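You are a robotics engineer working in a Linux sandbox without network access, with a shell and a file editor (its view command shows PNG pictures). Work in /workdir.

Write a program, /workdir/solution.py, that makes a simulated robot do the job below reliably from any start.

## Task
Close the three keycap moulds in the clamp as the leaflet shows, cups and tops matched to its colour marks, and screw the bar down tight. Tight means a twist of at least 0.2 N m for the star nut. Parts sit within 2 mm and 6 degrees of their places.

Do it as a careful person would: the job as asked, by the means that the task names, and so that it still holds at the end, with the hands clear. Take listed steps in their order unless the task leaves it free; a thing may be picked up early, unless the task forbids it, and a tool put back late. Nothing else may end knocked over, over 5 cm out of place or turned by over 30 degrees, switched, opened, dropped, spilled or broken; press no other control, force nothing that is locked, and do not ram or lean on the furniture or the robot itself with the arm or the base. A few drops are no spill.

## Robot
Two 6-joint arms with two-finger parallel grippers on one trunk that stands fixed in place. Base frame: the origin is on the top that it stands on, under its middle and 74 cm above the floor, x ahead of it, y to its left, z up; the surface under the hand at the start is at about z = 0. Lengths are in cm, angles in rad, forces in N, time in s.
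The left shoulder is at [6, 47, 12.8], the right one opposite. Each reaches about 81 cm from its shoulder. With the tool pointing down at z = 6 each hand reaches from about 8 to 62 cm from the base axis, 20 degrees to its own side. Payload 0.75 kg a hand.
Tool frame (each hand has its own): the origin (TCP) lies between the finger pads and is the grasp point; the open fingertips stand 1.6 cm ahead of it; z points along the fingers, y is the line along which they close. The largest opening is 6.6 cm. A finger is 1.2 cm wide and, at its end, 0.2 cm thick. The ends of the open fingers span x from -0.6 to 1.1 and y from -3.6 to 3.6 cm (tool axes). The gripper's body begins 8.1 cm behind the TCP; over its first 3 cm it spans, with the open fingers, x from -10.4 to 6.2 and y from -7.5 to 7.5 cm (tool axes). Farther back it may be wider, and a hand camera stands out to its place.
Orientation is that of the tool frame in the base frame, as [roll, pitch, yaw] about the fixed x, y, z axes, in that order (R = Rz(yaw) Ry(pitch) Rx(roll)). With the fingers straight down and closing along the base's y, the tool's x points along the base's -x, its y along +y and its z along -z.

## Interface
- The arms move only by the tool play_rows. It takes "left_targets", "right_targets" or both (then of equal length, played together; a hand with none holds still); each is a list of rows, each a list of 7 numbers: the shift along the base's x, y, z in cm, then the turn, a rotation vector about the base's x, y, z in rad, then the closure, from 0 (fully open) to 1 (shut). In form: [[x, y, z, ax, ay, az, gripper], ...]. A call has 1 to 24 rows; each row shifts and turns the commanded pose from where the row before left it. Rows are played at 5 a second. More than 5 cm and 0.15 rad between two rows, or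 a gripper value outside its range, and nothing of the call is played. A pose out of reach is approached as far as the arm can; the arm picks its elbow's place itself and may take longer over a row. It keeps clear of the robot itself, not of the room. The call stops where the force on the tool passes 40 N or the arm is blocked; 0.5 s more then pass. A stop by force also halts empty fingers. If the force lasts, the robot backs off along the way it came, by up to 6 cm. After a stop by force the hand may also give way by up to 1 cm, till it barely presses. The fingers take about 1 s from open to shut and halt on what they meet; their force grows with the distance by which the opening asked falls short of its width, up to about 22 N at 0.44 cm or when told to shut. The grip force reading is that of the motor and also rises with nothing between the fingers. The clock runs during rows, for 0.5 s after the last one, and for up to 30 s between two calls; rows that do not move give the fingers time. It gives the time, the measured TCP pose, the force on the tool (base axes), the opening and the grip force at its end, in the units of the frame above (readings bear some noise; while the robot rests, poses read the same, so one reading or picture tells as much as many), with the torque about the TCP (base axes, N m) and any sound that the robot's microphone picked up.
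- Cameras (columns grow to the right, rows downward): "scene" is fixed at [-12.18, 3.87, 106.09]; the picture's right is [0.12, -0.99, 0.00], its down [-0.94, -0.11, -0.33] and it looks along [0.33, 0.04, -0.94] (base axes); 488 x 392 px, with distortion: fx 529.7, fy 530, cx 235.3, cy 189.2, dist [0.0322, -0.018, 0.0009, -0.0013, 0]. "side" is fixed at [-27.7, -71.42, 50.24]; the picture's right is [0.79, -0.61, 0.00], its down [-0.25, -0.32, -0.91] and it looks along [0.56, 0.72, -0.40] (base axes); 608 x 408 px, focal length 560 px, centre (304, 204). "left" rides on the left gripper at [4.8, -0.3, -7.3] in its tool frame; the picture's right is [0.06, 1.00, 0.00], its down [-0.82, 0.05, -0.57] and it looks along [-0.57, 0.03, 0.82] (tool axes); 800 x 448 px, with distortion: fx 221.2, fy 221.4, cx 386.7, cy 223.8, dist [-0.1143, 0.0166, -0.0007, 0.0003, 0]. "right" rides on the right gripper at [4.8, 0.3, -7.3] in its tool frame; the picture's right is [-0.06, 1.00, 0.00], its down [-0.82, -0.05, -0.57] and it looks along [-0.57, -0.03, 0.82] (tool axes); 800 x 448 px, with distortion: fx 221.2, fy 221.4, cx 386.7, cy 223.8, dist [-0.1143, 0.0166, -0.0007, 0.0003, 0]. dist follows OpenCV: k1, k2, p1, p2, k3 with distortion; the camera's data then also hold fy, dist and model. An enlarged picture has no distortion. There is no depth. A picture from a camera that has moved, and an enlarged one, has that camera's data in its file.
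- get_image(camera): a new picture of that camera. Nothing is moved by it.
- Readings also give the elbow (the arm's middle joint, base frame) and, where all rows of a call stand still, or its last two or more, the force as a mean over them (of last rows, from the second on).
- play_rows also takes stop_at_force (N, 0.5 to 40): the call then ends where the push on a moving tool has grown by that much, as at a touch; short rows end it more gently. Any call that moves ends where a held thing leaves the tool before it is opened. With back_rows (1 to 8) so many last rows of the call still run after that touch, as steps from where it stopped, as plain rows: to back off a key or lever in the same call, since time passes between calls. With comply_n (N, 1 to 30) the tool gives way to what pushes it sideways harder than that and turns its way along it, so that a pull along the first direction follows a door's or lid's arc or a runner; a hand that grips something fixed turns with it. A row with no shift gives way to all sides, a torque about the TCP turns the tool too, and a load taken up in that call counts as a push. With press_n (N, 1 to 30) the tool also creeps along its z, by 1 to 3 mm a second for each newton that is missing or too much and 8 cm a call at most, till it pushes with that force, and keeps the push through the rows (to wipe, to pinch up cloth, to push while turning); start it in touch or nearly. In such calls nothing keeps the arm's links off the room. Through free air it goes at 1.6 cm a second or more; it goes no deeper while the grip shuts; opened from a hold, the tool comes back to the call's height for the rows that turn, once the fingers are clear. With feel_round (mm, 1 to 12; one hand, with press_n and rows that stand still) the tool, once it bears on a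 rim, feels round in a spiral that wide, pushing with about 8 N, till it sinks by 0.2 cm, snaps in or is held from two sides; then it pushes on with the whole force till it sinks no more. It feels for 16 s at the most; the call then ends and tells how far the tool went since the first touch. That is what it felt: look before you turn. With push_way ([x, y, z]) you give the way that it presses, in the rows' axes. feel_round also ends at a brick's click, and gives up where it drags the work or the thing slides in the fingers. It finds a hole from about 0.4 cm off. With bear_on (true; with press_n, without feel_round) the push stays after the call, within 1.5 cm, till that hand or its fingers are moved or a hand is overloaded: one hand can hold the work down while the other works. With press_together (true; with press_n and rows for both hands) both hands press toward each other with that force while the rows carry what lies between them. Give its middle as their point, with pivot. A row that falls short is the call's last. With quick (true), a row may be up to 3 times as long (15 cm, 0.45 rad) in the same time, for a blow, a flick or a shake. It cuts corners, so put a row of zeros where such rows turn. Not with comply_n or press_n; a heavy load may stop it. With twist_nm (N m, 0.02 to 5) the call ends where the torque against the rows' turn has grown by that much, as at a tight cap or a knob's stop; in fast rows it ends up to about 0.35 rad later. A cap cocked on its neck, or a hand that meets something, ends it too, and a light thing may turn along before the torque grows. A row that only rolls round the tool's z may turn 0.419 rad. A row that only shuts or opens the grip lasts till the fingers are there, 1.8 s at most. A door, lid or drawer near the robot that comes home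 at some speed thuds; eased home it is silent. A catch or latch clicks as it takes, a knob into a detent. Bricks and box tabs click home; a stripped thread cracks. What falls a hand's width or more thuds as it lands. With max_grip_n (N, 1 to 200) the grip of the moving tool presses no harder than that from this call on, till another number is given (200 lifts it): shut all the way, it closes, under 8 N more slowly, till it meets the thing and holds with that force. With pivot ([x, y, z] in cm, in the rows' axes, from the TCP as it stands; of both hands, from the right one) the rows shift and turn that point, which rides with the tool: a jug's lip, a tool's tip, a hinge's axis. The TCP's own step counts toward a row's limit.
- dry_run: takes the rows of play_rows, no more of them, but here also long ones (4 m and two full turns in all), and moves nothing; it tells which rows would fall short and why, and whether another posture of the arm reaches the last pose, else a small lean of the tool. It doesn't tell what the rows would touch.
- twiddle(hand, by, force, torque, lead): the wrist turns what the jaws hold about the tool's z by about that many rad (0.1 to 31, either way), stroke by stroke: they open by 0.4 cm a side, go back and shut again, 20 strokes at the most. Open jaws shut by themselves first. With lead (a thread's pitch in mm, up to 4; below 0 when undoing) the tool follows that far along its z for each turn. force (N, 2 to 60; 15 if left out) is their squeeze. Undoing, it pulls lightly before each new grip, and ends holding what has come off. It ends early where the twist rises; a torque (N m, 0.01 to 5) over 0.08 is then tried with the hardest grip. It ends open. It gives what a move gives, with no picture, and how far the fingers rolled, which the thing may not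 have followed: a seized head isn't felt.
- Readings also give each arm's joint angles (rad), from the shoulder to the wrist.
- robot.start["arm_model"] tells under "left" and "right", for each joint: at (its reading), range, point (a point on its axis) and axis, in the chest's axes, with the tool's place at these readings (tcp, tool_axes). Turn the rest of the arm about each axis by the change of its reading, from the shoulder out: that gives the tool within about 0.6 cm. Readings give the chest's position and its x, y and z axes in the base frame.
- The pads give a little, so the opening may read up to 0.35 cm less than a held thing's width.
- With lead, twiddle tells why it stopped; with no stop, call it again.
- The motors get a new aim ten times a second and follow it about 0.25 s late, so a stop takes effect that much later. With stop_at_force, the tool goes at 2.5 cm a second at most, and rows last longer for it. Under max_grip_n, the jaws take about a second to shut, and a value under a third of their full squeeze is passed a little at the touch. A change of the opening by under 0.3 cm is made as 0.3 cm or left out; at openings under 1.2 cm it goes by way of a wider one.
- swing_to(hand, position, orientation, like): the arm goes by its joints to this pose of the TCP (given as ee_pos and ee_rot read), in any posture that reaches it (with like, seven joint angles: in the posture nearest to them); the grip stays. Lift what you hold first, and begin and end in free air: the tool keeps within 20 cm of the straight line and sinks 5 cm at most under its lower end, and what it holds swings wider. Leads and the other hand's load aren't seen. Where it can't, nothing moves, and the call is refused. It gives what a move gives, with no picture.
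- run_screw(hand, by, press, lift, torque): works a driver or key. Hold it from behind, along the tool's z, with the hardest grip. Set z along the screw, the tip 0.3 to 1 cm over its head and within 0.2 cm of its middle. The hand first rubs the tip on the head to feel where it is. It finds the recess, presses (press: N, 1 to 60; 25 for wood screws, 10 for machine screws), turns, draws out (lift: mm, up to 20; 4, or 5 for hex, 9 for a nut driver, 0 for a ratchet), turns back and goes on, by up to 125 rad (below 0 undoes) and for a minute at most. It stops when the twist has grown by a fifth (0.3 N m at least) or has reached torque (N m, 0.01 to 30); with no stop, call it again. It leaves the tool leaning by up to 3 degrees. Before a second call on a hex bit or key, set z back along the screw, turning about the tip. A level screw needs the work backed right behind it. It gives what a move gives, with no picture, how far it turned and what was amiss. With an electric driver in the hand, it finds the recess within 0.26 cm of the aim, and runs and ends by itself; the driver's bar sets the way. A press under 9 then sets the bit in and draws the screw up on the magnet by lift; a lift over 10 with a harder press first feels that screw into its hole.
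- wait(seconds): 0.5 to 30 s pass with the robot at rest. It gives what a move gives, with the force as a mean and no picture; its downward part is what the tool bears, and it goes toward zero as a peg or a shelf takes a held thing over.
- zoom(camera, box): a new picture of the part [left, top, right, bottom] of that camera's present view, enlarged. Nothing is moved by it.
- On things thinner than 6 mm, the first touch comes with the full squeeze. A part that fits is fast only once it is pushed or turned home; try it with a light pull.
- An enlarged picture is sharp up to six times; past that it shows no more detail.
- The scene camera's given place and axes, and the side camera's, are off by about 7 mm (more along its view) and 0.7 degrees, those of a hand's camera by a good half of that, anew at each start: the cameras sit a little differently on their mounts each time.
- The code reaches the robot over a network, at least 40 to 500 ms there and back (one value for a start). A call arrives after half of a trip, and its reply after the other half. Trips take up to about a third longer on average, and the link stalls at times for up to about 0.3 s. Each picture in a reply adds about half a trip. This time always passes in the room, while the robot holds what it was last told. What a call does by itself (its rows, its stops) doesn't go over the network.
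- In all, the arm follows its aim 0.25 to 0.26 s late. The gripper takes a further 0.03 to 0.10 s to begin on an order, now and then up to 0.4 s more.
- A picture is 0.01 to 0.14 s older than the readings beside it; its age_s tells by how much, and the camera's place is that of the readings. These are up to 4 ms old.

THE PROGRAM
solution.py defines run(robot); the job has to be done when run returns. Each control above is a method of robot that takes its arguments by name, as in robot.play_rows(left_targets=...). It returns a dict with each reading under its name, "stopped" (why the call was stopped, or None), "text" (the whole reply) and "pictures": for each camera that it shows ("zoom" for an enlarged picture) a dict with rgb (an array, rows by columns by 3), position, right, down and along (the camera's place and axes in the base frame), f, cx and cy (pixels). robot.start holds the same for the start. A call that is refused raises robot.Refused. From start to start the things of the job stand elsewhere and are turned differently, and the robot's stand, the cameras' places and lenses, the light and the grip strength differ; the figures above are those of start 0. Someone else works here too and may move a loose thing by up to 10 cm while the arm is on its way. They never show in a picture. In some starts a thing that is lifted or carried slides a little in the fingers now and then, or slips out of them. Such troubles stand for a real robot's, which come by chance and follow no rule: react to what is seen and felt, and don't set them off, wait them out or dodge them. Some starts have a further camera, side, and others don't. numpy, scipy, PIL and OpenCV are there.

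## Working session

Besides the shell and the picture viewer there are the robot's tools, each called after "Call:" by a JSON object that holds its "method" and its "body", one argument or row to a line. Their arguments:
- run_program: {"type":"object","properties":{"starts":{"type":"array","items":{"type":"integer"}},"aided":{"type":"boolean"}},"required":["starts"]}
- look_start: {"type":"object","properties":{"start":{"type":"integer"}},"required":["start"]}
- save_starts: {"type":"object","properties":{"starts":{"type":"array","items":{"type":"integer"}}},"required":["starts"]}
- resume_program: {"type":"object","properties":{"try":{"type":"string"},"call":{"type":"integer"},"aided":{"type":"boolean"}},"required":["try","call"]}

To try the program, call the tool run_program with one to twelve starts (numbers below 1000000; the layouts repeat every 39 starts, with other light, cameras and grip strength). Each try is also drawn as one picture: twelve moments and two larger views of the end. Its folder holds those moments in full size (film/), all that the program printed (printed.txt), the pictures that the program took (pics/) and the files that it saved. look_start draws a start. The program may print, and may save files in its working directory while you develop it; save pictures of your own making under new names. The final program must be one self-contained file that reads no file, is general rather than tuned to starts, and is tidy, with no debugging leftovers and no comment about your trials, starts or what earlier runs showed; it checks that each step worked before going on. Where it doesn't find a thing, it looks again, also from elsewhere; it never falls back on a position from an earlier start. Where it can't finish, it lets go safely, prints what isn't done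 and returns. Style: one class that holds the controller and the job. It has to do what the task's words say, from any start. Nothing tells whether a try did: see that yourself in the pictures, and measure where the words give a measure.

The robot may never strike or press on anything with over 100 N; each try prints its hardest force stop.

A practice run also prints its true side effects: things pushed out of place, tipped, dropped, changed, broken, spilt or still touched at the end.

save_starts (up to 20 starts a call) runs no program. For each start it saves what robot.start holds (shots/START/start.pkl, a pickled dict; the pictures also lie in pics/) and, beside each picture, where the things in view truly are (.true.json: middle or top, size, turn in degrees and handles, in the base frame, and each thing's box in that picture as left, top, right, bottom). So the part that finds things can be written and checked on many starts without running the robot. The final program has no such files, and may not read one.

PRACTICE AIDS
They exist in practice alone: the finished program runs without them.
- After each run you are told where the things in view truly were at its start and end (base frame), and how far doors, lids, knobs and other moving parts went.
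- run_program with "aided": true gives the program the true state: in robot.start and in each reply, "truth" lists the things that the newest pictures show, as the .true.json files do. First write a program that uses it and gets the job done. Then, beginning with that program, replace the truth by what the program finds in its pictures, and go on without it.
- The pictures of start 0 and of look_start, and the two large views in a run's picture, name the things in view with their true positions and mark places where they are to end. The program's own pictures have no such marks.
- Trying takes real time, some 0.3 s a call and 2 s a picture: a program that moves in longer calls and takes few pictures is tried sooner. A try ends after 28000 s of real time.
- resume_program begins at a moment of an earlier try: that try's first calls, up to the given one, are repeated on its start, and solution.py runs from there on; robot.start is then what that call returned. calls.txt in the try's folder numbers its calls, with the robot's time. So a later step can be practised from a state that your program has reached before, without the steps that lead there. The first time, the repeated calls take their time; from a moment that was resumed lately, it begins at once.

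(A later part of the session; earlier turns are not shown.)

```bash
cd /workdir && cat src/h_parts.py
```

```text
    # ------------------------------------------------------------ taking a part

    def holds(self, arm):
        return 0.6 * arm.plan.grip.width < self.gap(arm) < 1.45 * arm.plan.grip.width

    def held_form(self, arm):
        """The shape of what the hand holds; cups and tops give in the grip."""
        sort, grip = arm.load.sort, arm.plan.grip
        share = min((self.gap(arm) + 0.08) / grip.width, 1) if sort.name in ('cup', 'top') else 1
        return squeezed(sort.form, (share, 1, 1) if grip.quarter else (1, share, 1))

    def look_at_seat(self, arm, part, *more):
        seat = self.seat_of(part)
        return self.look(arm, np.vstack([carry(seat, list(product((-4, 4), (-4, 4), (-seat[2, 3], 1.5)))), *more]))

    def sight_on_clamp(self, arm, part, reach):
        """Finds a part that stands on the clamp, in its seat or not. Tells whether it is there."""
        view = self.look_at_seat(arm, part, self.surroundings(part, reach))
        self.sight(arm, self.clamp, view, reach, 0.02, LEVEL if reach > 1 else NEAR)
        places = [part.place, self.seat_of(part) @ upright(yaw=self.turns_off_seat(part, part.place))]
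        found = search(self.screen(arm, view, part), part.sort.form, places, reach, LOOSE)
        self.note('on clamp', view, part, found, 'REL', self.rel(part, found.place))
        if found.quality < 0.55:
            return False
        self.put(part, found.place)
        return True

    def locate(self, arm, part, reach, span=0.0):
        """Finds a part near where it was, or notes that it is lost."""
        if part.place[2, 3] > 0.5:
            seen = self.sight_on_clamp(arm, part, reach)
        else:
            view, before = self.look(arm, self.surroundings(part, reach + 0.4)), part.place
            seen = self.sight(arm, part, view, reach, span)
            if seen and not self.has_tint(part, self.screen(arm, view, part), part.place):
                seen, part.place = False, before
        if not seen:
            self.lose(part, f'the {part.sort.name} is not where it was')

    def pick(self, part, plan):
        arm, grip = plan.arm, plan.grip
        arm.plan = plan
        self.make_way(arm)
        self.travel(arm, raised(part.place @ grip.tool, 6))
        self.set_gap(arm, WIDEST)
        self.locate(arm, part, 2.5, 0.2)
        self.set_gap(arm, grip.opening)
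        self.steer(arm, raised(part.place @ grip.tool, part.sort.height - part.sort.tips + 0.9), 0.2, 0.3, 0.02)
        self.locate(arm, part, 0.7)
        goal = part.place @ grip.tool
        self.steer(arm, raised(goal, part.sort.height - part.sort.tips + 0.4), 0.15, 0.6, 0.02, tries=3)
        self.steer(arm, raised(goal, 0.4), 0.12, 0.3, 0.02, tries=3)
        self.steer(arm, goal, 0.1, 0.1, 0.02, tries=4)
        self.note('at grip', self.err(arm, goal), self.force(arm))
        if length(difference(goal, self.tool(arm))[:3] * [1, 1, 0.8]) < 0.35:
            self.set_gap(arm, 0)
        if arm.closure < 1 or not self.holds(arm):
            arm.missed.append(goal)
            raise RuntimeError(f'the fingers have not got round the {part.sort.name}')
        self.note('gap', self.gap(arm), self.reading[f'{arm.name}_finger_force'])
        arm.load, arm.hold, part.seated = part, inverse(self.tool(arm)) @ part.place, False
        self.rise(arm, 3)
        self.check_hold(arm)

    def close_ups(self, arm, place=None):
        """Pictures of the two ends of the bar, as held or at a place, the one under the camera first."""
        ends = carry(self.tool(arm) @ arm.hold if place is None else place, [(x, 0, 1) for x in STUDS])
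        return [self.look(arm, end + list(product((-1.5, 1.5), repeat=3)))
                for end in sorted(ends, key=lambda end: length(end - self.tool(arm)[:3, 3]))]

    def check_hold(self, arm, view=None):
        """Measures how the part sits between the fingers."""
        part, form = arm.load, self.held_form(arm)
        view = self.screen(arm, view or self.look(arm, self.surroundings(part, 0.8, self.tool(arm) @ arm.hold)), part)
        views, tool = [view, *(self.close_ups(arm) if part is self.bar else [])], self.tool(arm, view.read)
        for each in views:
            each.camera, each.solids = view.camera, view.solids

        def near(places, reach):
            if part is not self.bar:
                return search(view, form, places, reach, LOOSE)
            return best_of(fit(views, form, start, 0.3, BAR_IN_HAND)
                           for place in places for start in (place, slid(views[1], form, place, 2 * reach)))

        found = near([tool @ arm.hold], 0.5)
        if found.quality < 0.7:
            depths, step = ((0, 0.5), 0.03) if part is self.bar else ((-0.3, 0.3, 0.9), 0.1)
            swung = [tool @ pose((0, 0, depth), turn((0, k * step, 0))) @ arm.hold
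                     for k in range(-6, 7) for depth in depths]
            found = best_of([found, near(swung, 1.0)])
        self.note('hold', view, part, found, np.round(difference(inverse(tool) @ found.place, arm.hold) * [10, 10, 10, 57, 57, 57], 1))
        if found.quality < 0.5:
            raise RuntimeError(f'the {part.sort.name} cannot be made out between the fingers')
        arm.hold = inverse(tool) @ found.place

    # ------------------------------------------------------------ setting it down

    def sink(self, arm, height):
        """Goes straight down through the air, and notes what the force reads on that way."""
        self.nudge(arm, np.r_[0, 0, -height, 0, 0, 0])
        arm.free = min(self.push_on(arm), 5)

    def lower(self, arm, goal, beyond=0.3):
        """Lowers the tool in short steps, kept over the goal, till it is borne. Gives its height over the goal."""
        error, stalls = difference(goal, self.tool(arm)), 0
        while error[2] < beyond - 0.05 and stalls < 3 and not self.borne(arm):
            before = error[2]
            drop = min(beyond - error[2], 0.4 if length(error[:2]) < 0.12 else 0.2)
            stopped = self.nudge(arm, np.r_[error[:2] * 0.7, -drop, error[3:] * 0.5])
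            error = difference(goal, self.tool(arm))
            stalls = 3 if stopped else stalls + 1 if error[2] - before < 0.06 else 0
            self.note('lower', self.err(arm, goal), self.force(arm))
        return -error[2]

    def let_go(self, arm):
        part = arm.load
        self.relax(arm)
        part.place, arm.load = self.tool(arm) @ arm.hold, None
        self.set_gap(arm, arm.plan.grip.width + 0.8)
        self.rise(arm, 3.5)

    def lay_down(self, arm, spot):
        """Lays the held part on the table; spot is the pose that it is to have there."""
        part = arm.load
        self.travel(arm, raised(spot @ inverse(arm.hold), 2.2))
        self.check_hold(arm)
        goal = spot @ inverse(arm.hold)
        self.steer(arm, raised(goal, 2.0), 0.3, 0.3, 0.02, tries=2)
        self.sink(arm, 0.8)
        self.lower(arm, goal, 1.0)
        self.let_go(arm)
        part.place = upright(*part.place[:2, 3], 0, yaw_of(part.place))

    def turns_off_seat(self, part, place):
        """The turn from the seat to the nearest pose in which the part fits there as well."""
        yaw = wrap(yaw_of(place) - yaw_of(self.seat_of(part)))
        return yaw if part.sort.name == 'nut' else yaw - wrap(yaw, part.sort.period)

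    def seating_pose(self, arm, tool):
        """The pose of the tool, nearest to the given one, that puts the held part into its seat."""
        part = arm.load
        return self.seat_of(part) @ upright(yaw=self.turns_off_seat(part, tool @ arm.hold)) @ inverse(arm.hold)

    def aim(self, arm, *search_options):
        """Looks at the held part and its seat. Tells whether the clamp was seen."""
        part, bearer = arm.load, arm.load.bearer
        view = self.look_at_seat(arm, part, self.surroundings(part, 0.4, self.tool(arm) @ arm.hold))
        self.check_hold(arm, view)
        if not self.sight(arm, self.clamp, view, *search_options):
            return False
        if part is self.bar:
            views = [self.screen(arm, each, bearer) for each in self.close_ups(arm, self.seat_of(part))]
            found = best_of(fit(views, STUD_ENDS, swivelled(bearer.place, x, angle), 0.06, IN_PLACE)
                            for x, angle in product(STUDS, (-0.007, -0.0035, 0, 0.0035, 0.007)))
            for view in views: self.note('studs', view, bearer, found, six(inverse(bearer.place) @ found.place))
        else:
            found = fit([self.screen(arm, view, bearer)], bearer.sort.form, bearer.place, 0.15, IN_PLACE)
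            self.note('bearer', view, bearer, found, six(inverse(bearer.place) @ found.place))
        self.put(bearer, found.place)
        return True

    def hover(self, arm):
        """Brings the part to just above its seat, by way of a place from which the seat is seen; the bar by two."""
        part, above, seen = arm.load, arm.load.sort.entry + 1.7, []
        tool = self.seating(arm, part)[1]
        for aside in PEEKS.get(part.sort.name, ((0, 0, -1), (-1, 0, -5))):
            if len(seen) < (2 if part is self.bar else 1):
                self.travel(arm, raised(self.seating_pose(arm, tool), above) @ pose(aside))
                if self.aim(arm, 2.0, 0.04):
                    seen.append(self.clamp.place)
        if not seen:
            self.clamp.lost = True
            raise RuntimeError('the clamp is not where it was')
        between = difference(seen[0], seen[-1]) / 2
        if length(between) < 0.15:
            self.put(self.clamp, advanced(seen[-1], between))
        self.steer(arm, raised(self.seating_pose(arm, tool), above), 0.25, 0.25, 0.02, tries=2)
        self.sink(arm, 0.8)

    def ends_of_bar(self, place):
        """How high the bar is above its seat at each stud."""
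        ends = carry(inverse(self.seat_of(self.bar)) @ place, [(x, 0, 0) for x in STUDS])
        self.note('ENDS', (ends[np.argsort(ends[:, 0])] - [(x, 0, 0) for x in STUDS]).ravel().round(2) * 10)
        return ends[np.argsort(ends[:, 0]), 2]

    def thread_on(self, arm, goal):
        """Lowers the bar over the studs, and works it past their steps. Tells whether both have gone in."""
        self.lower(arm, goal, -1.45)
        self.check_hold(arm)
        if self.ends_of_bar(self.tool(arm) @ arm.hold).max() > 1.95:
            return False
        for attempt in range(5):
            self.lower(arm, self.seating_pose(arm, goal), 0.5)
            self.check_hold(arm)
            ends = self.ends_of_bar(self.tool(arm) @ arm.hold)
            if ends.max() < 0.17:
                break
            if ends.min() > 0.1 or attempt % 2:
                self.play(arm, [np.zeros(6)] * 2, press_n=6, feel_round=3)
            else:
                x, y = map(float, self.tops[-ends.argmin()].place[:2, 3] - self.tool(arm)[:2, 3])
                for angle in (0.035, -0.07, 0.035):
                    self.spin(arm, angle, 0.006, pivot=[x, y, 0.0])
        return True

    def set_in(self, arm, goal):
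        """Lowers the held part; a cup that lands on its pocket's rim is felt into it. Tells whether it went in."""
        sort, height = arm.load.sort, self.lower(arm, goal)
        if sort.name == 'cup' and 0.4 < height / sort.entry < 1.4:
            self.play(arm, [np.zeros(6)] * 2, press_n=4, feel_round=2)
            height = difference(self.tool(arm), goal)[2]
            self.note('FELT', height)
        return height < 0.4 * sort.entry

    def insert(self, arm):
        """Lowers the held part into its seat, with a few tries. Tells whether it went in."""
        part, entry = arm.load, arm.load.sort.entry
        for _ in range(4):
            self.hover(arm)
            if part is not self.bar:
                self.aim(arm, 0.4, 0.0, KNOWN)
            goal = self.seating_pose(arm, self.tool(arm))
            self.steer(arm, raised(goal, entry + 0.45), 0.07, 0.15, 0.005, tries=10)
            self.note('hovering', _, None, None, self.err(arm, goal), self.force(arm), arm.free)
            if self.thread_on(arm, goal) if part is self.bar else self.set_in(arm, goal):
                return True
            self.relax(arm)
            self.rise(arm, difference(goal, self.tool(arm))[2] + entry + 2)
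            self.check_hold(arm)
        return False

    def sits(self, part):
        """Whether the part, as last seen, is in its seat; the bar may be left for the nuts to press down."""
        error = difference(part.place, self.seat_of(part) @ upright(yaw=self.turns_off_seat(part, part.place)))
        if part is self.bar:
            return length(error[:2]) < 0.5 and self.ends_of_bar(part.place).max() < 0.7
        return length(error[:2]) < 0.25 and error[2] < 0.18 and length(error[3:]) < 0.1

    def attempt(self, part):
        """Takes a part one step on its way: to where it is better taken, or into its seat."""
        self.find(self.clamp)
        self.find(part)
        arm = next((arm for arm in self.arms if arm.load is part), None)
        if arm is None:
            plan = self.plan(part)
            self.note('PLAN', part.sort.name, None, None, plan.cost, plan.cost < np.inf and (plan.arm.name, plan.grip.lean, plan.spot is not None))
            if plan.cost == np.inf:
                self.lose(part, f'neither hand can get at the {part.sort.name}')
            self.pick(part, plan)
            arm = plan.arm
        if arm.plan.spot is not None:
            return self.lay_down(arm, arm.plan.tool @ inverse(arm.plan.grip.tool))
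        if self.seating(arm, part)[0] == np.inf:
            return self.put_aside(arm)
        self.checkpoint(f'held{part.sort.name}{self.robot.n}'); self.note
        if not self.insert(arm):
            return self.put_aside(arm)
        self.let_go(arm)
        self.set_gap(arm, WIDEST)
        self.locate(arm, part, 0.5)
        part.seated = self.sits(part)

    def put_aside(self, arm):
        """Lays the held part on a free piece of the table."""
        part, points = arm.load, self.obstacles()
        for _, spot in self.free_spots(arm, part, points):
            for angle in np.arange(0, 2 * np.pi - 0.01, part.sort.period):
                turned = spot @ upright(yaw=angle)
                if self.strain(arm, turned @ arm.plan.grip.tool, arm.plan.grip.opening, points, 3) < 3:
                    return self.lay_down(arm, turned)
        raise LookupError(f'there is no room to lay the {part.sort.name} down')

    def recover(self):
        """After a mishap: notes what the hands have lost, and takes them up out of the work."""
        for arm in self.arms:
            if arm.load and not self.holds(arm):
                arm.load.place, arm.load.lost, arm.load = upright(*self.tool(arm)[:2, 3]), True, None
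            if self.tool(arm)[2, 3] < 11:
                if not arm.load and arm.closure == 1:
                    self.set_gap(arm, self.gap(arm) + 1)
                self.rise(arm, 12 - self.tool(arm)[2, 3])

    def persist(self, step, done, what, tries=15):
        """Repeats a step, through mishaps, till it is done."""
        for _ in range(tries):
            try:
                step()
            except (RuntimeError, self.robot.Refused) as mishap:
                print(f'Trying again: {mishap}.')
                self.note('MISHAP', mishap)
                self.recover()
            if done():
                return
        raise LookupError(f'{what} did not succeed in {tries} tries')
```

```bash
cd /workdir && cat src/e_control.py
```

```text
# ---------------------------------------------------------------- the controller and the job

FRICTION = np.array([0.0042, 0.0125, 0.0046, 0.0012, 0.002, 0.005])
WRIST_FRICTION = 0.1
TIGHT = 0.2
NUT_DOWN = 5.73
TROUBLES = (LookupError, RuntimeError)
TABLE = (0, 56, -52, 52)
LEANS = (0, 0.2, -0.2, 0.35, -0.35, 0.5, -0.5, 0.7, -0.7, -0.85)
PEEKS = {'bar': ((0, 3, 0), (0, -3, 0), (0, 5, -5)), 'nut': ((-2.3, 0, 0), (0, 0, -4))}

# How far a pose is trusted before a picture is taken: its spread along and about the thing's own axes.
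LEVEL = (1.0, 1.0, 0.5, 0.03, 0.03, 0.2)
NEAR = (0.4, 0.4, 0.3, 0.012, 0.012, 0.03)
KNOWN = (0.15, 0.15, 0.15, 0.007, 0.007, 0.007)
LOOSE = (0.5, 0.5, 0.5, 0.1, 0.1, 0.1)
IN_PLACE = (0.1, 0.1, 0.02, 0.003, 0.003, 0.03)
ON_STUD = (0.3, 0.3, 0.3, 0.02, 0.02, 0.5)
BAR_IN_HAND = (0.3, 0.1, 0.2, 0.005, 0.05, 0.02)


class MouldCloser:
    def __init__(self, robot):
        self.robot = robot
        self.reading = robot.start
        self.arms = [self.arm_from(robot.start, 'left'), self.arm_from(robot.start, 'right')]
        self.scene = robot.start['pictures']['scene']
        self.scene_shift = np.zeros(3)
        self.leaflet = None
        self.blanks = {name: [] for name in SORTS}
        self.clamp = self.thing('clamp')
        self.cups = [self.thing('cup', self.clamp, x) for x in POCKETS]
        self.cores = [self.thing('core', cup) for cup in self.cups]
        self.tops = [self.thing('top', cup) for cup in self.cups]
        self.bar = self.thing('bar', self.clamp)
        self.nuts = [self.thing('nut', self.clamp, x) for x in STUDS]
        self.parts = [*self.cups, *self.cores, *self.tops, self.bar, *self.nuts]

    @staticmethod
    def thing(name, bearer=None, x=0.0):
        return Record(sort=SORTS[name], bearer=bearer, x=x, place=None, tint=np.zeros(2),
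                      lost=True, seated=False, home=False, tight=False)

    def arm_from(self, start, name):
        model, picture = start['arm_model'][name], start['pictures'][name]
        arm = Record(name=name, model=model, lens=picture, error=np.zeros(6), rest=np.zeros(6), lag=np.zeros(6),
                     shoulder=np.add(start['chest position'], model['point'][1]), axis=DOWN[:3, 2],
                     closure=0.0, free=np.inf, load=None, hold=None, plan=None, missed=[])
        arm.given_mount = arm.mount = inverse(self.read(arm)) @ camera_of(picture)
        return arm

    # ------------------------------------------------------------ moving

    def read(self, arm):
        angles = self.reading[f'{arm.name}_ee_rot']
        return pose(self.reading[f'{arm.name}_ee_pos'], Rotation.from_euler('xyz', angles).as_matrix())

    def gap(self, arm):
        return self.reading[f'{arm.name}_finger_gap']

    def push_on(self, arm):
        return self.reading[f'{arm.name}_wrist_force'][2]

    def borne(self, arm):
        """Whether something pushes the hand up, clearly more than on its last way down through the air."""
        return self.push_on(arm) > arm.free + 7

    def arm_axes(self, arm):
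        return np.kron(np.eye(2), turn((0, 0, heading(arm.shoulder, self.read(arm)[:3, 3]))))

    def tool(self, arm, read=None):
        """Where the tool truly is: the reading, with the error that the hand's camera has shown."""
        return advanced(self.read(arm) if read is None else read, self.arm_axes(arm) @ arm.error)

    def effects(self, arm):
        return joint_effects(arm.model, self.reading[f'{arm.name}_joint angles'])

    def play(self, arm, steps, **options):
        """Plays the steps of one hand. Tells why it was stopped, if it was."""
        rows = []
        for step in steps:
            wanted = arm.rest + step
            row = np.r_[wanted[:3].round(2), wanted[3:].round(3)]
            arm.rest, arm.axis = wanted - row, turn(row[3:]) @ arm.axis
            rows.append([*map(float, row), arm.closure])
        for first in range(0, len(rows), 24):
            self.reading = self.robot.play_rows(**{f'{arm.name}_targets': rows[first:first + 24]}, **options)
            if self.reading['stopped']:
                self.note('stopped', self.reading['stopped'], self.gap(arm), self.force(arm))
                arm.lag = np.zeros(6)
                break
        if arm.load and not self.holds(arm):
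            raise RuntimeError(f'the {arm.load.sort.name} is not in the {arm.name} hand')
        return self.reading['stopped']

    def command_anew(self, arm):
        """Gives the hand its pose outright, a little higher, so that the axis of its command is known."""
        here = self.read(arm)
        position = here[:3, 3] + (*0.5 * unit(arm.shoulder[:2] - here[:2, 3]), 1.5)
        self.reading = self.robot.swing_to(hand=arm.name, position=position.tolist(),
                                           orientation=Rotation.from_matrix(here[:3, :3]).as_euler('xyz').tolist(),
                                           like=list(self.reading[f'{arm.name}_joint angles']))
        arm.axis, arm.rest, arm.lag = here[:3, 2], np.zeros(6), np.zeros(6)

    def nudge(self, arm, error, pace=1.5):
        """Moves the tool by a short step, and each joint that takes part through its friction first."""
        effects, before = self.effects(arm), self.read(arm)
        change = np.linalg.solve(effects, error)
        driven, edge = abs(change) > 0.0006, np.sign(change) * FRICTION
        slack = effects @ np.where(driven, edge - arm.lag, 0)
        count = int(max(length(error[:3]) / pace, length(error[3:]) / 0.08)) + 1
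        stopped = self.play(arm, [error / count + slack * (row == 0) for row in range(count)] + [np.zeros(6)])
        if not stopped:
            arm.lag += np.linalg.solve(effects, error + slack - difference(self.read(arm), before))
            arm.lag += driven * min(0.4 + 0.4 * length(error[:3]), 1) * (edge - arm.lag)
        return stopped

    def relax(self, arm):
        """Takes the strain out of the joints, so that the hand stays where it is when it lets go."""
        self.play(arm, [-self.effects(arm) @ arm.lag, np.zeros(6)])
        arm.lag = np.zeros(6)

    def steer(self, arm, goal, side=0.1, height=0.15, angle=0.012, tries=6):
        """Brings the tool to a pose nearby. Tells whether it got within the given distances."""
        for attempt in range(tries + 1):
            error = difference(goal, self.tool(arm))
            good = length(error[:2]) < side, abs(error[2]) < height, length(error[3:]) < angle
            if all(good) or attempt == tries or self.borne(arm):
                return all(good)
            if good[1]:
                error[2] = 0
            if good[2]:
                effects = self.effects(arm)[:, :3]
                error = effects @ np.linalg.solve(effects[:3], error[:3])
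            self.unhindered(arm, self.nudge(arm, error))

    @staticmethod
    def unhindered(arm, stopped):
        if stopped:
            raise RuntimeError(f'the {arm.name} hand was stopped on its way: {stopped}')

    def set_gap(self, arm, gap, **options):
        arm.closure = float(np.clip(1 - gap / WIDEST, 0, 1))
        self.play(arm, [np.zeros(6)] * 2, **options)

    def follow(self, arm, poses):
        arm.free = np.inf
        steps = [difference(b, a) for a, b in zip([self.tool(arm)] + poses, poses)]
        stopped = self.play(arm, steps)
        to_joints = np.linalg.pinv(self.effects(arm))
        for step in [] if stopped else steps:
            arm.lag = np.clip(arm.lag + to_joints @ step, -FRICTION, FRICTION)
        return stopped

    # ------------------------------------------------------------ keeping clear

    def obstacles(self, without=()):
        """Points on all that the hands must not meet."""
        points = [post((0, 0), 5.2, (1, 3)), post((0, 0), 3.5, range(5, 40, 2))]
        for arm in self.arms:
            points += [post(arm.shoulder, radius, range(1, 17, 3)) for radius in (7, 10.5)]
        if self.leaflet is not None:
            face = [on_leaflet(x, up) for x in np.arange(21, -46, -1.5) for up in np.arange(0, 30.1, 1.5)]
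            back = [(21, 19.3 - y * 0.43, z) for x, y, z in face if x == 21]
            points.append(carry(self.leaflet, face + back))
        for thing in self.lying(without):
            points.append(carry(thing.place, thing.sort.form.edges[::2, :3]))
            if thing is self.clamp:
                points.append(carry(thing.place, [(x, 0, z) for x in STUDS for z in np.arange(1.2, 7, 0.4)]))
        return np.vstack(points)

    def lying(self, without=()):
        left_out = [*without, *(arm.load for arm in self.arms)]
        return [thing for thing in [self.clamp, *self.parts]
                if not thing.lost and not any(thing is other for other in left_out)]

    @staticmethod
    def room(arm, tool, solids, points):
        """The least distances from the points: of the given solids (tool frame), and of the hand's body and forearm."""
        local = carry(inverse(tool), points)
        near = local[np.linalg.norm(local, axis=1) < 27]
        upper = carry(inverse(forearm(arm.shoulder, tool)), points[points[:, 2] > 17])
        bulk = [distance_to(planes, near).min(initial=9) for planes in HAND_BODY]
        return (min(distance_to(planes, near).min(initial=9) for planes in solids),
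                min(*bulk, distance_to(FOREARM[0], upper).min(initial=9), carry(tool, HAND_CORNERS)[:, 2].min()))

    def carried(self, arm):
        solids = finger_solids(self.gap(arm))
        return solids + placed(self.held_form(arm).solids, arm.hold) if arm.load else solids

    def route(self, arm, goal):
        """The poses of the best way to the goal: up, across, if need be by way of the open table, and down."""
        start, points, solids = self.tool(arm), self.obstacles(), self.carried(arm)
        middle = (start[:3, 3] + goal[:3, 3]) / 2
        detours = [[], [(19, np.clip(middle[1], -28, 28))], [(28, np.clip(middle[1], -35, 35))]]
        options = []
        for height, detour in product((0, 8, 11, 14, 20, 28), detours):
            ends = [raised(each, max(0, height - each[2, 3])) for each in (start, goal)]
            stops = [pose((x, y, max(end[2, 3] for end in ends)), end[:3, :3]) for x, y in detour for end in ends]
            legs = [start, ends[0], *stops, ends[1], goal]
            poses = [each for a, b in zip(legs, legs[1:]) if length(difference(b, a)) > 1e-3
                     for each in sweep_between(arm.shoulder, a, b)]
            options.append((len(poses) * 0.02 + height * 0.03 * bool(arm.load), poses))
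        best = Record(cost=np.inf, poses=[goal])
        for cost, poses in sorted(options, key=lambda option: option[0]):
            worst = 0.0
            for each in poses[:-1]:
                if cost + worst >= best.cost:
                    break
                rising = length(each[:2, 3] - start[:2, 3]) < 0.01
                room = min(*self.room(arm, each, solids, points), np.inf if rising else each[2, 3] - 4)
                worst = max(worst, 2 * (2.5 - room), 5 * (stretch(arm.shoulder, each) - 59),
                            16 - length(each[:2, 3] - arm.shoulder[:2]))
            if cost + worst < best.cost:
                best = Record(cost=cost + worst, poses=poses)
        return best.poses

    def travel(self, arm, goal):
        self.unhindered(arm, self.follow(arm, self.route(arm, goal)))
        self.steer(arm, goal, 0.4, 0.4, 0.03, tries=2)

    @staticmethod
    def parking(arm):
        return upright(22, arm.shoulder[1] * 1.19, 25) @ DOWN

    def park(self, arm):
        if length(difference(self.parking(arm), self.tool(arm))[:3]) > 4:
            self.travel(arm, self.parking(arm))

    def make_way(self, arm):
        self.park(self.arms[arm is self.arms[0]])

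    def rise(self, arm, height):
        self.nudge(arm, np.r_[0, 0, height, 0, 0, 0])
        arm.free = np.inf

    # ------------------------------------------------------------ looking

    def look(self, arm, points=None):
        """An enlarged picture of the hand's camera that shows these points, or all that it sees."""
        lens = arm.lens
        size = np.array(lens['rgb'].shape[1::-1], float)
        low, high = np.zeros(2), size
        if points is not None:
            local = carry(inverse(self.tool(arm) @ arm.mount), points)
            ray = local[:, :2] / np.maximum(local[:, 2:], 0.45 * np.linalg.norm(local, axis=1, keepdims=True))
            square = (ray ** 2).sum(axis=1, keepdims=True)
            pixels = lens['f'] * ray * (1 + lens['dist'][0] * square + lens['dist'][1] * square ** 2)
            pixels = np.clip(pixels + [lens['cx'], lens['cy']], 0, size)
            half = size * np.clip((np.ptp(pixels, axis=0) / size).max(), 1 / 5, 1) / 2
            middle = np.clip((pixels.min(axis=0) + pixels.max(axis=0)) / 2, half, size - half)
            low, high = middle - half, middle + half
        view = view_of(self.robot.zoom(camera=arm.name, box=[*map(float, low), *map(float, high)])['pictures']['zoom'])
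        view.read = view.camera @ inverse(arm.given_mount)
        view.camera = self.tool(arm, view.read) @ arm.mount
        return view

    def screen(self, arm, view, thing, within=()):
        """Tells the view what may hide the thing: the fingers, what they hold and the other things."""
        tool = self.tool(arm, view.read)
        view.camera = tool @ arm.mount
        view.solids = placed(finger_solids(self.gap(arm)), tool, 0.08)
        if arm.load and arm.load is not thing:
            view.solids += placed(self.held_form(arm).solids, tool @ arm.hold, 0.08)
        for other in self.lying([thing, thing.bearer, self.clamp, *within]):
            if length(other.place[:3, 3] - tool[:3, 3]) < 18 + other.sort.radius:
                view.solids += placed(other.sort.form.solids, other.place, 0.04)
        if thing.bearer is not None and thing is not arm.load:
            for bearer in (thing.bearer, self.clamp):
                view.solids += placed(bearer.sort.form.solids, bearer.place, -0.05)
        return view

    @staticmethod
    def surroundings(thing, margin, place=None):
        """The corners of a box round a thing."""
        edges = thing.sort.form.edges[:, :3]
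        corners = list(product(*zip(edges.min(axis=0) - [margin, margin, 0], edges.max(axis=0) + [margin, margin, 0])))
        return carry(thing.place if place is None else place, corners)

    def calibrate(self, arm):
        """Finds where the hand's camera truly sits, from how it sees the fingers; if need be against other ground."""
        for angle in (0, 1.2, -2.4, -0.8):
            self.spin(arm, angle, 0.4)
            self.play(arm, [np.zeros(6)] * 2)
            view = view_of(self.robot.zoom(camera=arm.name, box=[250, 130, 550, 298])['pictures']['zoom'])
            view.camera = arm.given_mount = inverse(self.read(arm)) @ view.camera
            offsets = product(sorted(np.arange(-1.6, 1.7, 0.2), key=abs), (0, -0.7, 0.7), (0, -0.7, 0.7))
            places = [pose(view.camera[:3, :3] @ (x, y, z)) for z, x, y in offsets]
            fingers = search(view, finger_outline(self.gap(arm)), places, 0.45, (0.6, 0.6, 0.6, 0.007, 0.007, 0.007))
            self.note('calibrated', fingers.quality)
            if fingers.quality > 0.7:
                arm.mount = inverse(fingers.place) @ arm.given_mount
                return
        raise LookupError(f'the {arm.name} camera does not show the fingers')
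```

```bash
cd /workdir && ls runs/061_start89 && ls runs/061_start89/pics | wc -l && ls runs/061_start89/pics | tail -50 && wc -l runs/061_start89/calls.txt && tail -90 runs/061_start89/calls.txt | cut -c1-250
```

```text
calls.txt
film
film.png
pics
printed.txt
solution.py
304
838_zoom.json
838_zoom.png
841_zoom.json
841_zoom.png
847_zoom.json
847_zoom.png
848_zoom.json
848_zoom.png
849_zoom.json
849_zoom.png
850_zoom.json
850_zoom.png
851_zoom.json
851_zoom.png
852_zoom.json
852_zoom.png
853_zoom.json
853_zoom.png
854_zoom.json
854_zoom.png
855_zoom.json
855_zoom.png
856_zoom.json
856_zoom.png
857_zoom.json
857_zoom.png
858_zoom.json
858_zoom.png
859_zoom.json
859_zoom.png
860_zoom.json
860_zoom.png
861_zoom.json
861_zoom.png
866_zoom.json
866_zoom.png
869_zoom.json
869_zoom.png
875_zoom.json
875_zoom.png
883_zoom.json
883_zoom.png
887_zoom.json
887_zoom.png
890_zoom.json
890_zoom.png
903_zoom.json
903_zoom.png
909_zoom.json
909_zoom.png
862 runs/061_start89/calls.txt
773 1002.1 s play_rows
774 1008.4 s play_rows
775 1011.2 s play_rows
776 1012.4 s play_rows
777 1013.3 s play_rows
778 1018.8 s play_rows
779 1021.6 s play_rows
780 1022.6 s play_rows
781 1024.6 s play_rows
782 1024.7 s zoom
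783 1026.8 s play_rows
784 1028.3 s play_rows
785 1028.4 s zoom
786 1030.5 s play_rows
787 1036.0 s play_rows
788 1038.6 s play_rows
789 1039.6 s play_rows
790 1040.5 s play_rows
791 1040.6 s zoom
792 1040.7 s zoom
793 1040.8 s zoom
794 1041.0 s zoom
795 1041.0 s zoom
796 1041.2 s zoom
797 1041.3 s zoom
798 1041.4 s zoom
799 1041.5 s zoom
800 1041.6 s zoom
801 1041.7 s zoom
802 1041.8 s zoom
803 1041.9 s zoom
804 1042.0 s zoom
805 1042.1 s zoom
806 1049.1 s play_rows
807 1051.2 s play_rows
808 1052.2 s play_rows
809 1053.2 s play_rows
810 1053.3 s zoom
811 1055.0 s play_rows
812 1056.0 s play_rows
813 1056.0 s zoom
814 1061.9 s play_rows
815 1063.7 s play_rows
816 1069.2 s play_rows
817 1071.0 s play_rows
818 1072.0 s play_rows
819 1072.0 s zoom
820 1078.0 s play_rows
821 1079.8 s play_rows
822 1080.7 s play_rows
823 1081.7 s play_rows
824 1085.1 s play_rows
825 1086.1 s play_rows
826 1086.2 s zoom
827 1088.4 s play_rows
828 1089.3 s play_rows
829 1091.6 s play_rows
830 1091.6 s zoom
831 1093.7 s play_rows
832 1095.2 s play_rows
833 1095.3 s zoom
834 1096.6 s play_rows
835 1097.6 s play_rows
836 1098.6 s play_rows
837 1099.7 s play_rows
838 1100.6 s play_rows
839 1102.2 s play_rows
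840 1103.4 s play_rows
841 1105.6 s play_rows
842 1111.0 s play_rows
843 1111.8 s play_rows
844 1113.0 s play_rows
845 1115.6 s play_rows
846 1115.7 s zoom
847 1117.6 s play_rows
848 1119.2 s play_rows
849 1120.2 s play_rows
850 1121.1 s play_rows
851 1122.1 s play_rows
852 1122.2 s zoom
853 1123.3 s play_rows
854 1124.3 s play_rows
855 1125.3 s play_rows
856 1126.3 s play_rows
857 1127.9 s play_rows
858 1129.9 s play_rows
859 1132.1 s play_rows
860 1136.7 s play_rows
861 1137.9 s play_rows
862 1138.9 s play_rows
```

```bash
cd /workdir && cat src/g_plan.py src/f_survey.py
```

```text
    # ------------------------------------------------------------ choosing a hand and a grip

    def strain(self, arm, tool, opening, points, hover=6.0):
        """What speaks against this pose of a hand and the way down to it; infinite where it cannot be taken."""
        far = max(stretch(arm.shoulder, raised(tool, height)) for height in (0, hover))
        if far > 59.3 or abs(roll(arm.shoulder, tool)) > ROLL_LIMIT:
            return np.inf
        fingers, body = self.room(arm, tool, finger_solids(opening), points)
        body = min(body, self.room(arm, raised(tool, hover), finger_solids(opening), points)[1])
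        if fingers < 0.1 or body < 0.5:
            return np.inf
        missed = sum(length(difference(tool, other) * [1, 1, 1, 10, 10, 10]) < 1.8 for other in arm.missed)
        return (max(far - 55, 0) ** 2 * 0.3 + 3 * max(1.0 - fingers, 0) ** 2 + max(3 - body, 0) ** 2
                + 0.1 * abs(roll(arm.shoulder, tool)) + 4 * missed)

    def grips(self, arm, part, place, points, any_way=False):
        """The ways in which an arm can take a part that lies at a place, the best first."""
        sort, options = part.sort, []
        turns = np.arange(0, 2 * np.pi - 0.01, sort.period)
        quarters = range(len(sort.widths)) if any_way else [0]
        for angle, quarter, lean in product(turns, quarters, LEANS if any_way else [0]):
            grip = grip_on(sort, quarter, lean)
            grip.tool = upright(yaw=angle) @ grip.tool
            strain, grip.opening = min((self.strain(arm, place @ grip.tool, opening, points) + extra, opening)
                                       for extra, opening in ((0, grip.opening), (0.7, grip.width + 0.8)))
            grip.cost = strain + (15 if part is self.bar and lean < 0 else 5) * abs(lean)
            options.append(grip)
        return sorted((grip for grip in options if grip.cost < np.inf), key=lambda grip: grip.cost)

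    def seat_of(self, part):
        return part.bearer.place @ upright(x=part.x, z=part.sort.seat)

    def seating(self, arm, part):
        """The cost and the pose of the better way for an arm to hold a part at its seat."""
        points = self.obstacles([self.clamp, *(other for other in self.parts if other.seated or other is part)])
        tools = [self.seat_of(part) @ upright(yaw=angle) @ grip_on(part.sort).tool for angle in (0, np.pi)]
        return min(((self.strain(arm, tool, WIDEST, points, part.sort.entry + 2), tool) for tool in tools),
                   key=lambda option: option[0])

    def direct_plan(self, part):
        points, best = self.obstacles([part]), Record(cost=np.inf)
        for arm in self.arms:
            cost, tool = self.seating(arm, part)
            for grip in self.grips(arm, part, part.place, points)[:1] if cost < best.cost else []:
                if cost + grip.cost < best.cost:
                    best = Record(cost=cost + grip.cost, arm=arm, grip=grip, tool=tool, spot=None)
        return best

    def free_spots(self, arm, part, points):
        """Free places on the table that an arm reaches, with their costs, the best first."""
        low, solid, spots = points[points[:, 2] < 8] * [1, 1, 0] + [0, 0, 0.3], part.sort.form.solids[0], []
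        for x, y, yaw in product(range(10, 42, 2), range(-30, 31, 2), np.arange(0, part.sort.period - 0.01, np.pi / 6)):
            far, spot = stretch(arm.shoulder, upright(x, y, 6) @ DOWN), upright(x, y, 0, yaw)
            if far < 57.5:
                near = low[abs(low[:, :2] - (x, y)).max(axis=1) < 17]
                free = distance_to(solid, carry(inverse(spot), near)).min(initial=9)
                if free > 1.2:
                    spots.append((max(3.5 - free, 0) ** 2 + 0.3 * max(far - 55, 0) ** 2
                                  + 0.03 * length(spot[:2, 3] - part.place[:2, 3]), spot))
        return sorted(spots, key=lambda option: option[0])

    def relay_plan(self, part):
        """A way to lay the part where it can be taken to its seat."""
        points, best = self.obstacles([part]), Record(cost=np.inf)
        seats = [self.seating(arm, part)[0] for arm in self.arms]
        taker = self.arms[int(np.argmin(seats))]
        takes = [(arm, self.grips(arm, part, part.place, points, any_way=True)[:6]) for arm in self.arms]
        for cost, spot in self.free_spots(taker, part, points):
            if cost + min((grips[0].cost for _, grips in takes if grips), default=np.inf) >= best.cost - 0.5:
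                break
            for (arm, grips), angle in product(takes, np.arange(0, 2 * np.pi - 0.01, part.sort.period)):
                for grip in grips:
                    tool = spot @ upright(yaw=angle) @ grip.tool
                    if cost + grip.cost < best.cost and stretch(arm.shoulder, tool) < 59:
                        total = cost + grip.cost + self.strain(arm, tool, grip.opening, points, 3)
                        if total < best.cost:
                            total += min((each.cost for each in self.grips(taker, part, spot, points)), default=np.inf)
                        if total < best.cost:
                            best = Record(cost=total, arm=arm, grip=grip, tool=tool, spot=spot)
        best.cost += min(seats)
        return best

    def plan(self, part):
        direct = self.direct_plan(part)
        if direct.cost < 6:
            return direct
        relay = self.relay_plan(part)
        return relay if relay.cost + 3 < direct.cost else direct

    def share_out(self, parts):
        """Gives each of several like parts the seat that it is most easily brought to."""
        places = [part.place for part in parts]

        def total(order):
            for part, place in zip(parts, order):
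                part.place = place
            return sum(min(self.direct_plan(part).cost, 20) for part in parts)

        total(min(permutations(places), key=total))

    def level(self, arm, view, place):
        """Takes the error of the readings from a thing that stands on the table. Gives the thing's true pose."""
        tool = self.tool(arm, view.read)
        relative = inverse(tool) @ place
        correction = np.r_[0, 0, 0, np.cross(place[:3, 2], (0, 0, 1))]
        correction[2] = -(advanced(tool, correction) @ relative)[2, 3]
        arm.error += self.arm_axes(arm).T @ correction
        place = self.tool(arm, view.read) @ relative
        return upright(*place[:3, 3], yaw_of(place))

    def put(self, thing, place):
        """Notes a new place of a thing, and of what sits on it."""
        for part in self.parts:
            if part.seated and part.bearer is thing:
                self.put(part, place @ inverse(thing.place) @ part.place)
        thing.place, thing.lost = place, False

    def shift_scene(self, shift):
        """Shifts all that lies round the clamp, to keep it in the frame of the hand that last saw the clamp."""
        self.scene_shift += shift
        for part in self.lying([self.clamp, *(part for part in self.parts if part.seated)]):
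            part.place = pose(shift) @ part.place
        if self.leaflet is not None:
            self.leaflet = pose(shift) @ self.leaflet

    def stacked(self):
        return [part for part in (*self.cups, *self.tops, self.bar) if part.seated]

    @staticmethod
    def stack(parts):
        """The shape of the clamp with these parts seated on it."""
        return stack_of(tuple((part.sort.name, part.x + part.bearer.x, part.sort.seat + part.bearer.sort.seat)
                              for part in parts))

    def sight(self, arm, thing, view, reach, span=0.0, trust=LEVEL):
        """Finds a thing on the table, up to reach cm and span rad from where it was. Tells whether it is there."""
        sideways = (0, 1, -1, 2, -2) if thing is self.bar and reach > 1 else [0]
        places = [place @ upright(y=y) for y in sideways for place in turned_copies(thing.sort, thing.place, span)]

        def together_with(parts):
            form = self.stack(parts) if parts else thing.sort.form
            return search(self.screen(arm, view, thing, parts), form, places, reach, trust)

        found = together_with(self.stacked() if thing is self.clamp else [])
        if found.quality < 0.65 and thing is self.clamp and self.bar.seated:
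            found = best_of([found, together_with([*self.cups, *self.tops])])
        self.note('sight', view, thing, found, colour_of(view, thing.sort, found.place), thing.tint)
        least = 0.52 if thing is self.clamp and self.bar.seated else 0.6
        if found.quality < least or found.count < 60 or tilt_of(found.place) > 0.15:
            return False
        place = self.level(arm, view, found.place)
        if thing is self.clamp and not all(part.seated for part in self.parts):
            self.shift_scene((place - thing.place)[:3, 3] * [1, 1, 0])
        self.put(thing, place)
        return True

    # ------------------------------------------------------------ searching

    def scene_view(self, area, detail=13):
        """The scene camera's picture of an area of the table, enlarged piece by piece."""
        whole = view_of(self.scene)
        whole.camera[:3, 3] += self.scene_shift
        grid = [(x, y, 0) for x in np.linspace(*area[:2], 15) for y in np.linspace(*area[2:], 27)]
        pixels, depth = project(whole, grid)
        size = np.array(whole.rgb.shape[1::-1], float)
        pixels = np.clip(pixels, 0, size)
        piece = size * min(whole.f / np.median(depth) / detail, 1)
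        first = np.minimum(pixels.min(axis=0), size - piece)
        last = np.maximum(pixels.max(axis=0) - piece, first)
        counts = np.ceil((last - first) / (piece - 4)).astype(int) + 1
        pictures = []
        for corner in product(*(np.linspace(a, b, n) for a, b, n in zip(first, last, counts))):
            if ((pixels >= corner) & (pixels <= corner + piece)).all(axis=1).any():
                box = [*map(float, corner), *map(float, corner + piece)]
                pictures.append(self.robot.zoom(camera='scene', box=box)['pictures']['zoom'])
        view = view_of(stitched(pictures))
        view.camera[:3, 3] += self.scene_shift
        return view

    def has_tint(self, part, view, place):
        tint = colour_of(view, part.sort, place)[1:]
        nearest = min(length(tint - other.tint) for other in self.parts if other.sort is part.sort)
        return length(tint - part.tint) <= min(nearest, 0.4)

    def could_be(self, part, view, place, doubts):
        """Whether what was found looks like the part and stands free, where it was missed so many times at most."""
        name, eye, brightness = part.sort.name, view.camera[:3, 3], colour_of(view, part.sort, place)[0]
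        if sum(length(place[:3, 3] - self.scene_shift - spot) < 2.5 for spot in self.blanks[name]) > doubts:
            return False
        for other in self.lying([part]):
            centre = carry(inverse(other.place), place[:3, 3])
            if distance_to(other.sort.form.solids[0], np.array([[*centre[:2], 0.4]]))[0] < 0.8:
                return False
        if self.leaflet is not None and hidden_by(LEAFLET_BODY @ inverse(self.leaflet), eye, place[None, :3, 3]):
            return False
        if name == 'top' and fit([view], SHAPES['cup'], place, 0.5, LEVEL).quality > 0.72:
            return False
        if name == 'core' and brightness < 4.8 or name == 'nut' and brightness > 5.0:
            return False
        return self.has_tint(part, view, place)

    def lose(self, part, why):
        """Notes that a part is not to be had where it was thought to be, and breaks off the step."""
        self.blanks[part.sort.name].append(part.place[:3, 3] - self.scene_shift)
        part.lost = True
        raise RuntimeError(why)

    def discover_clamp(self, view, area):
        guesses = [] if self.clamp.place is None else [self.clamp.place]
        for found in found_in(view, self.clamp.sort, self.stack(self.stacked()), area, guesses)[:1]:
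            self.note('discover', view, self.clamp, found)
            yaw = yaw_of(found.place)
            if self.clamp.place is not None:
                yaw = yaw_of(self.clamp.place) + wrap(yaw - yaw_of(self.clamp.place), np.pi)
            else:
                for cup, top in zip(self.cups, self.tops):
                    patch = list(product((cup.x - 0.6, cup.x + 0.6), (-1, 0, 1), [0.8]))
                    cup.tint = top.tint = colour_at(view, carry(found.place, patch))[1:]
            self.put(self.clamp, upright(*found.place[:2, 3], 0, yaw))

    def discover(self, view, area, doubts):
        """Takes from the view the places of the things that are missing."""
        if self.clamp.lost:
            self.discover_clamp(view, area)
        for sort in SORTS.values():
            missing = [part for part in self.parts if part.sort is sort and part.lost and not self.clamp.lost]
            for found in found_in(view, sort, sort.form, area) if missing else []:
                for part in missing:
                    if part.lost and self.could_be(part, view, found.place, doubts):
                        self.put(part, upright(*found.place[:2, 3], 0, yaw_of(found.place)))
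                        self.note('discovered', sort.name, None, None, part.place[:2, 3], found.quality)

    def survey(self):
        for arm in self.arms:
            self.park(arm)
        view = self.scene_view(TABLE)
        leaflet = leaflet_in(view)
        if leaflet is not None:
            self.leaflet = upright(*leaflet[:2, 3], 0, yaw_of(leaflet))
            self.note('leaflet', six(self.leaflet))
        self.discover(view, TABLE, 0)

    def look_out(self, arm, point, yaw):
        """Takes the hand to where its camera sees a point of the table. Tells whether there is such a place."""
        points, back = self.obstacles(), unit(arm.shoulder[:2] - point[:2])
        for distance, height in product(range(3, 22, 3), (18, 24)):
            tool = upright(*point[:2] + distance * back, height, yaw) @ DOWN
            if self.strain(arm, tool, WIDEST, points, 0) < 1.5:
                self.make_way(arm)
                self.travel(arm, tool)
                return True
        return False

    def find(self, thing):
        """Looks for a missing thing: with the scene camera, then from place to place with the hands' cameras."""
        if thing.lost:
            self.survey()
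        spots = [np.array(spot, float) for spot in product((10, 26, 42), (-36, -12, 12, 36))]
        if thing.place is not None:
            spots = sorted([thing.place[:2, 3], *spots], key=lambda spot: length(spot - thing.place[:2, 3]))
        for x, y in spots:
            arm = self.arms[int(y < 0)]
            if thing.lost and self.look_out(arm, np.array([x, y]), heading(arm.shoulder, (x, y))):
                area = (x - 13, x + 13, y - 15, y + 15)
                self.discover(self.look(arm, list(product(area[:2], area[2:], [0]))), area, 1)
        if thing.lost:
            self.blanks[thing.sort.name].clear()
            self.survey()
        if thing.lost:
            raise LookupError(f'a {thing.sort.name} is nowhere to be seen')

    def anchor(self, arm):
        """Lays the arm's frame and the scene camera's together, by the clamp, which both see."""
        self.find(self.clamp)
        before = self.clamp.place
        outward = heading(arm.shoulder, before[:2, 3])
        if not self.look_out(arm, before[:2, 3], outward + 0.5 * wrap(yaw_of(before) + np.pi / 2 - outward, np.pi)):
            return
        for reach in (3.5, 8):
            view = self.look(arm, self.surroundings(self.clamp, reach + 0.5))
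            if self.sight(arm, self.clamp, view, reach, 0.2):
                break
        else:
            self.clamp.lost = True
            raise RuntimeError('the clamp is not where it was')
        arm.error[5] -= wrap(yaw_of(self.clamp.place) - yaw_of(before))
        self.clamp.place = upright(*self.clamp.place[:3, 3], yaw_of(before))
        self.sight(arm, self.clamp, view, 1.0)
        self.note('anchor', arm.name, self.scene_shift, None, arm.error)
```

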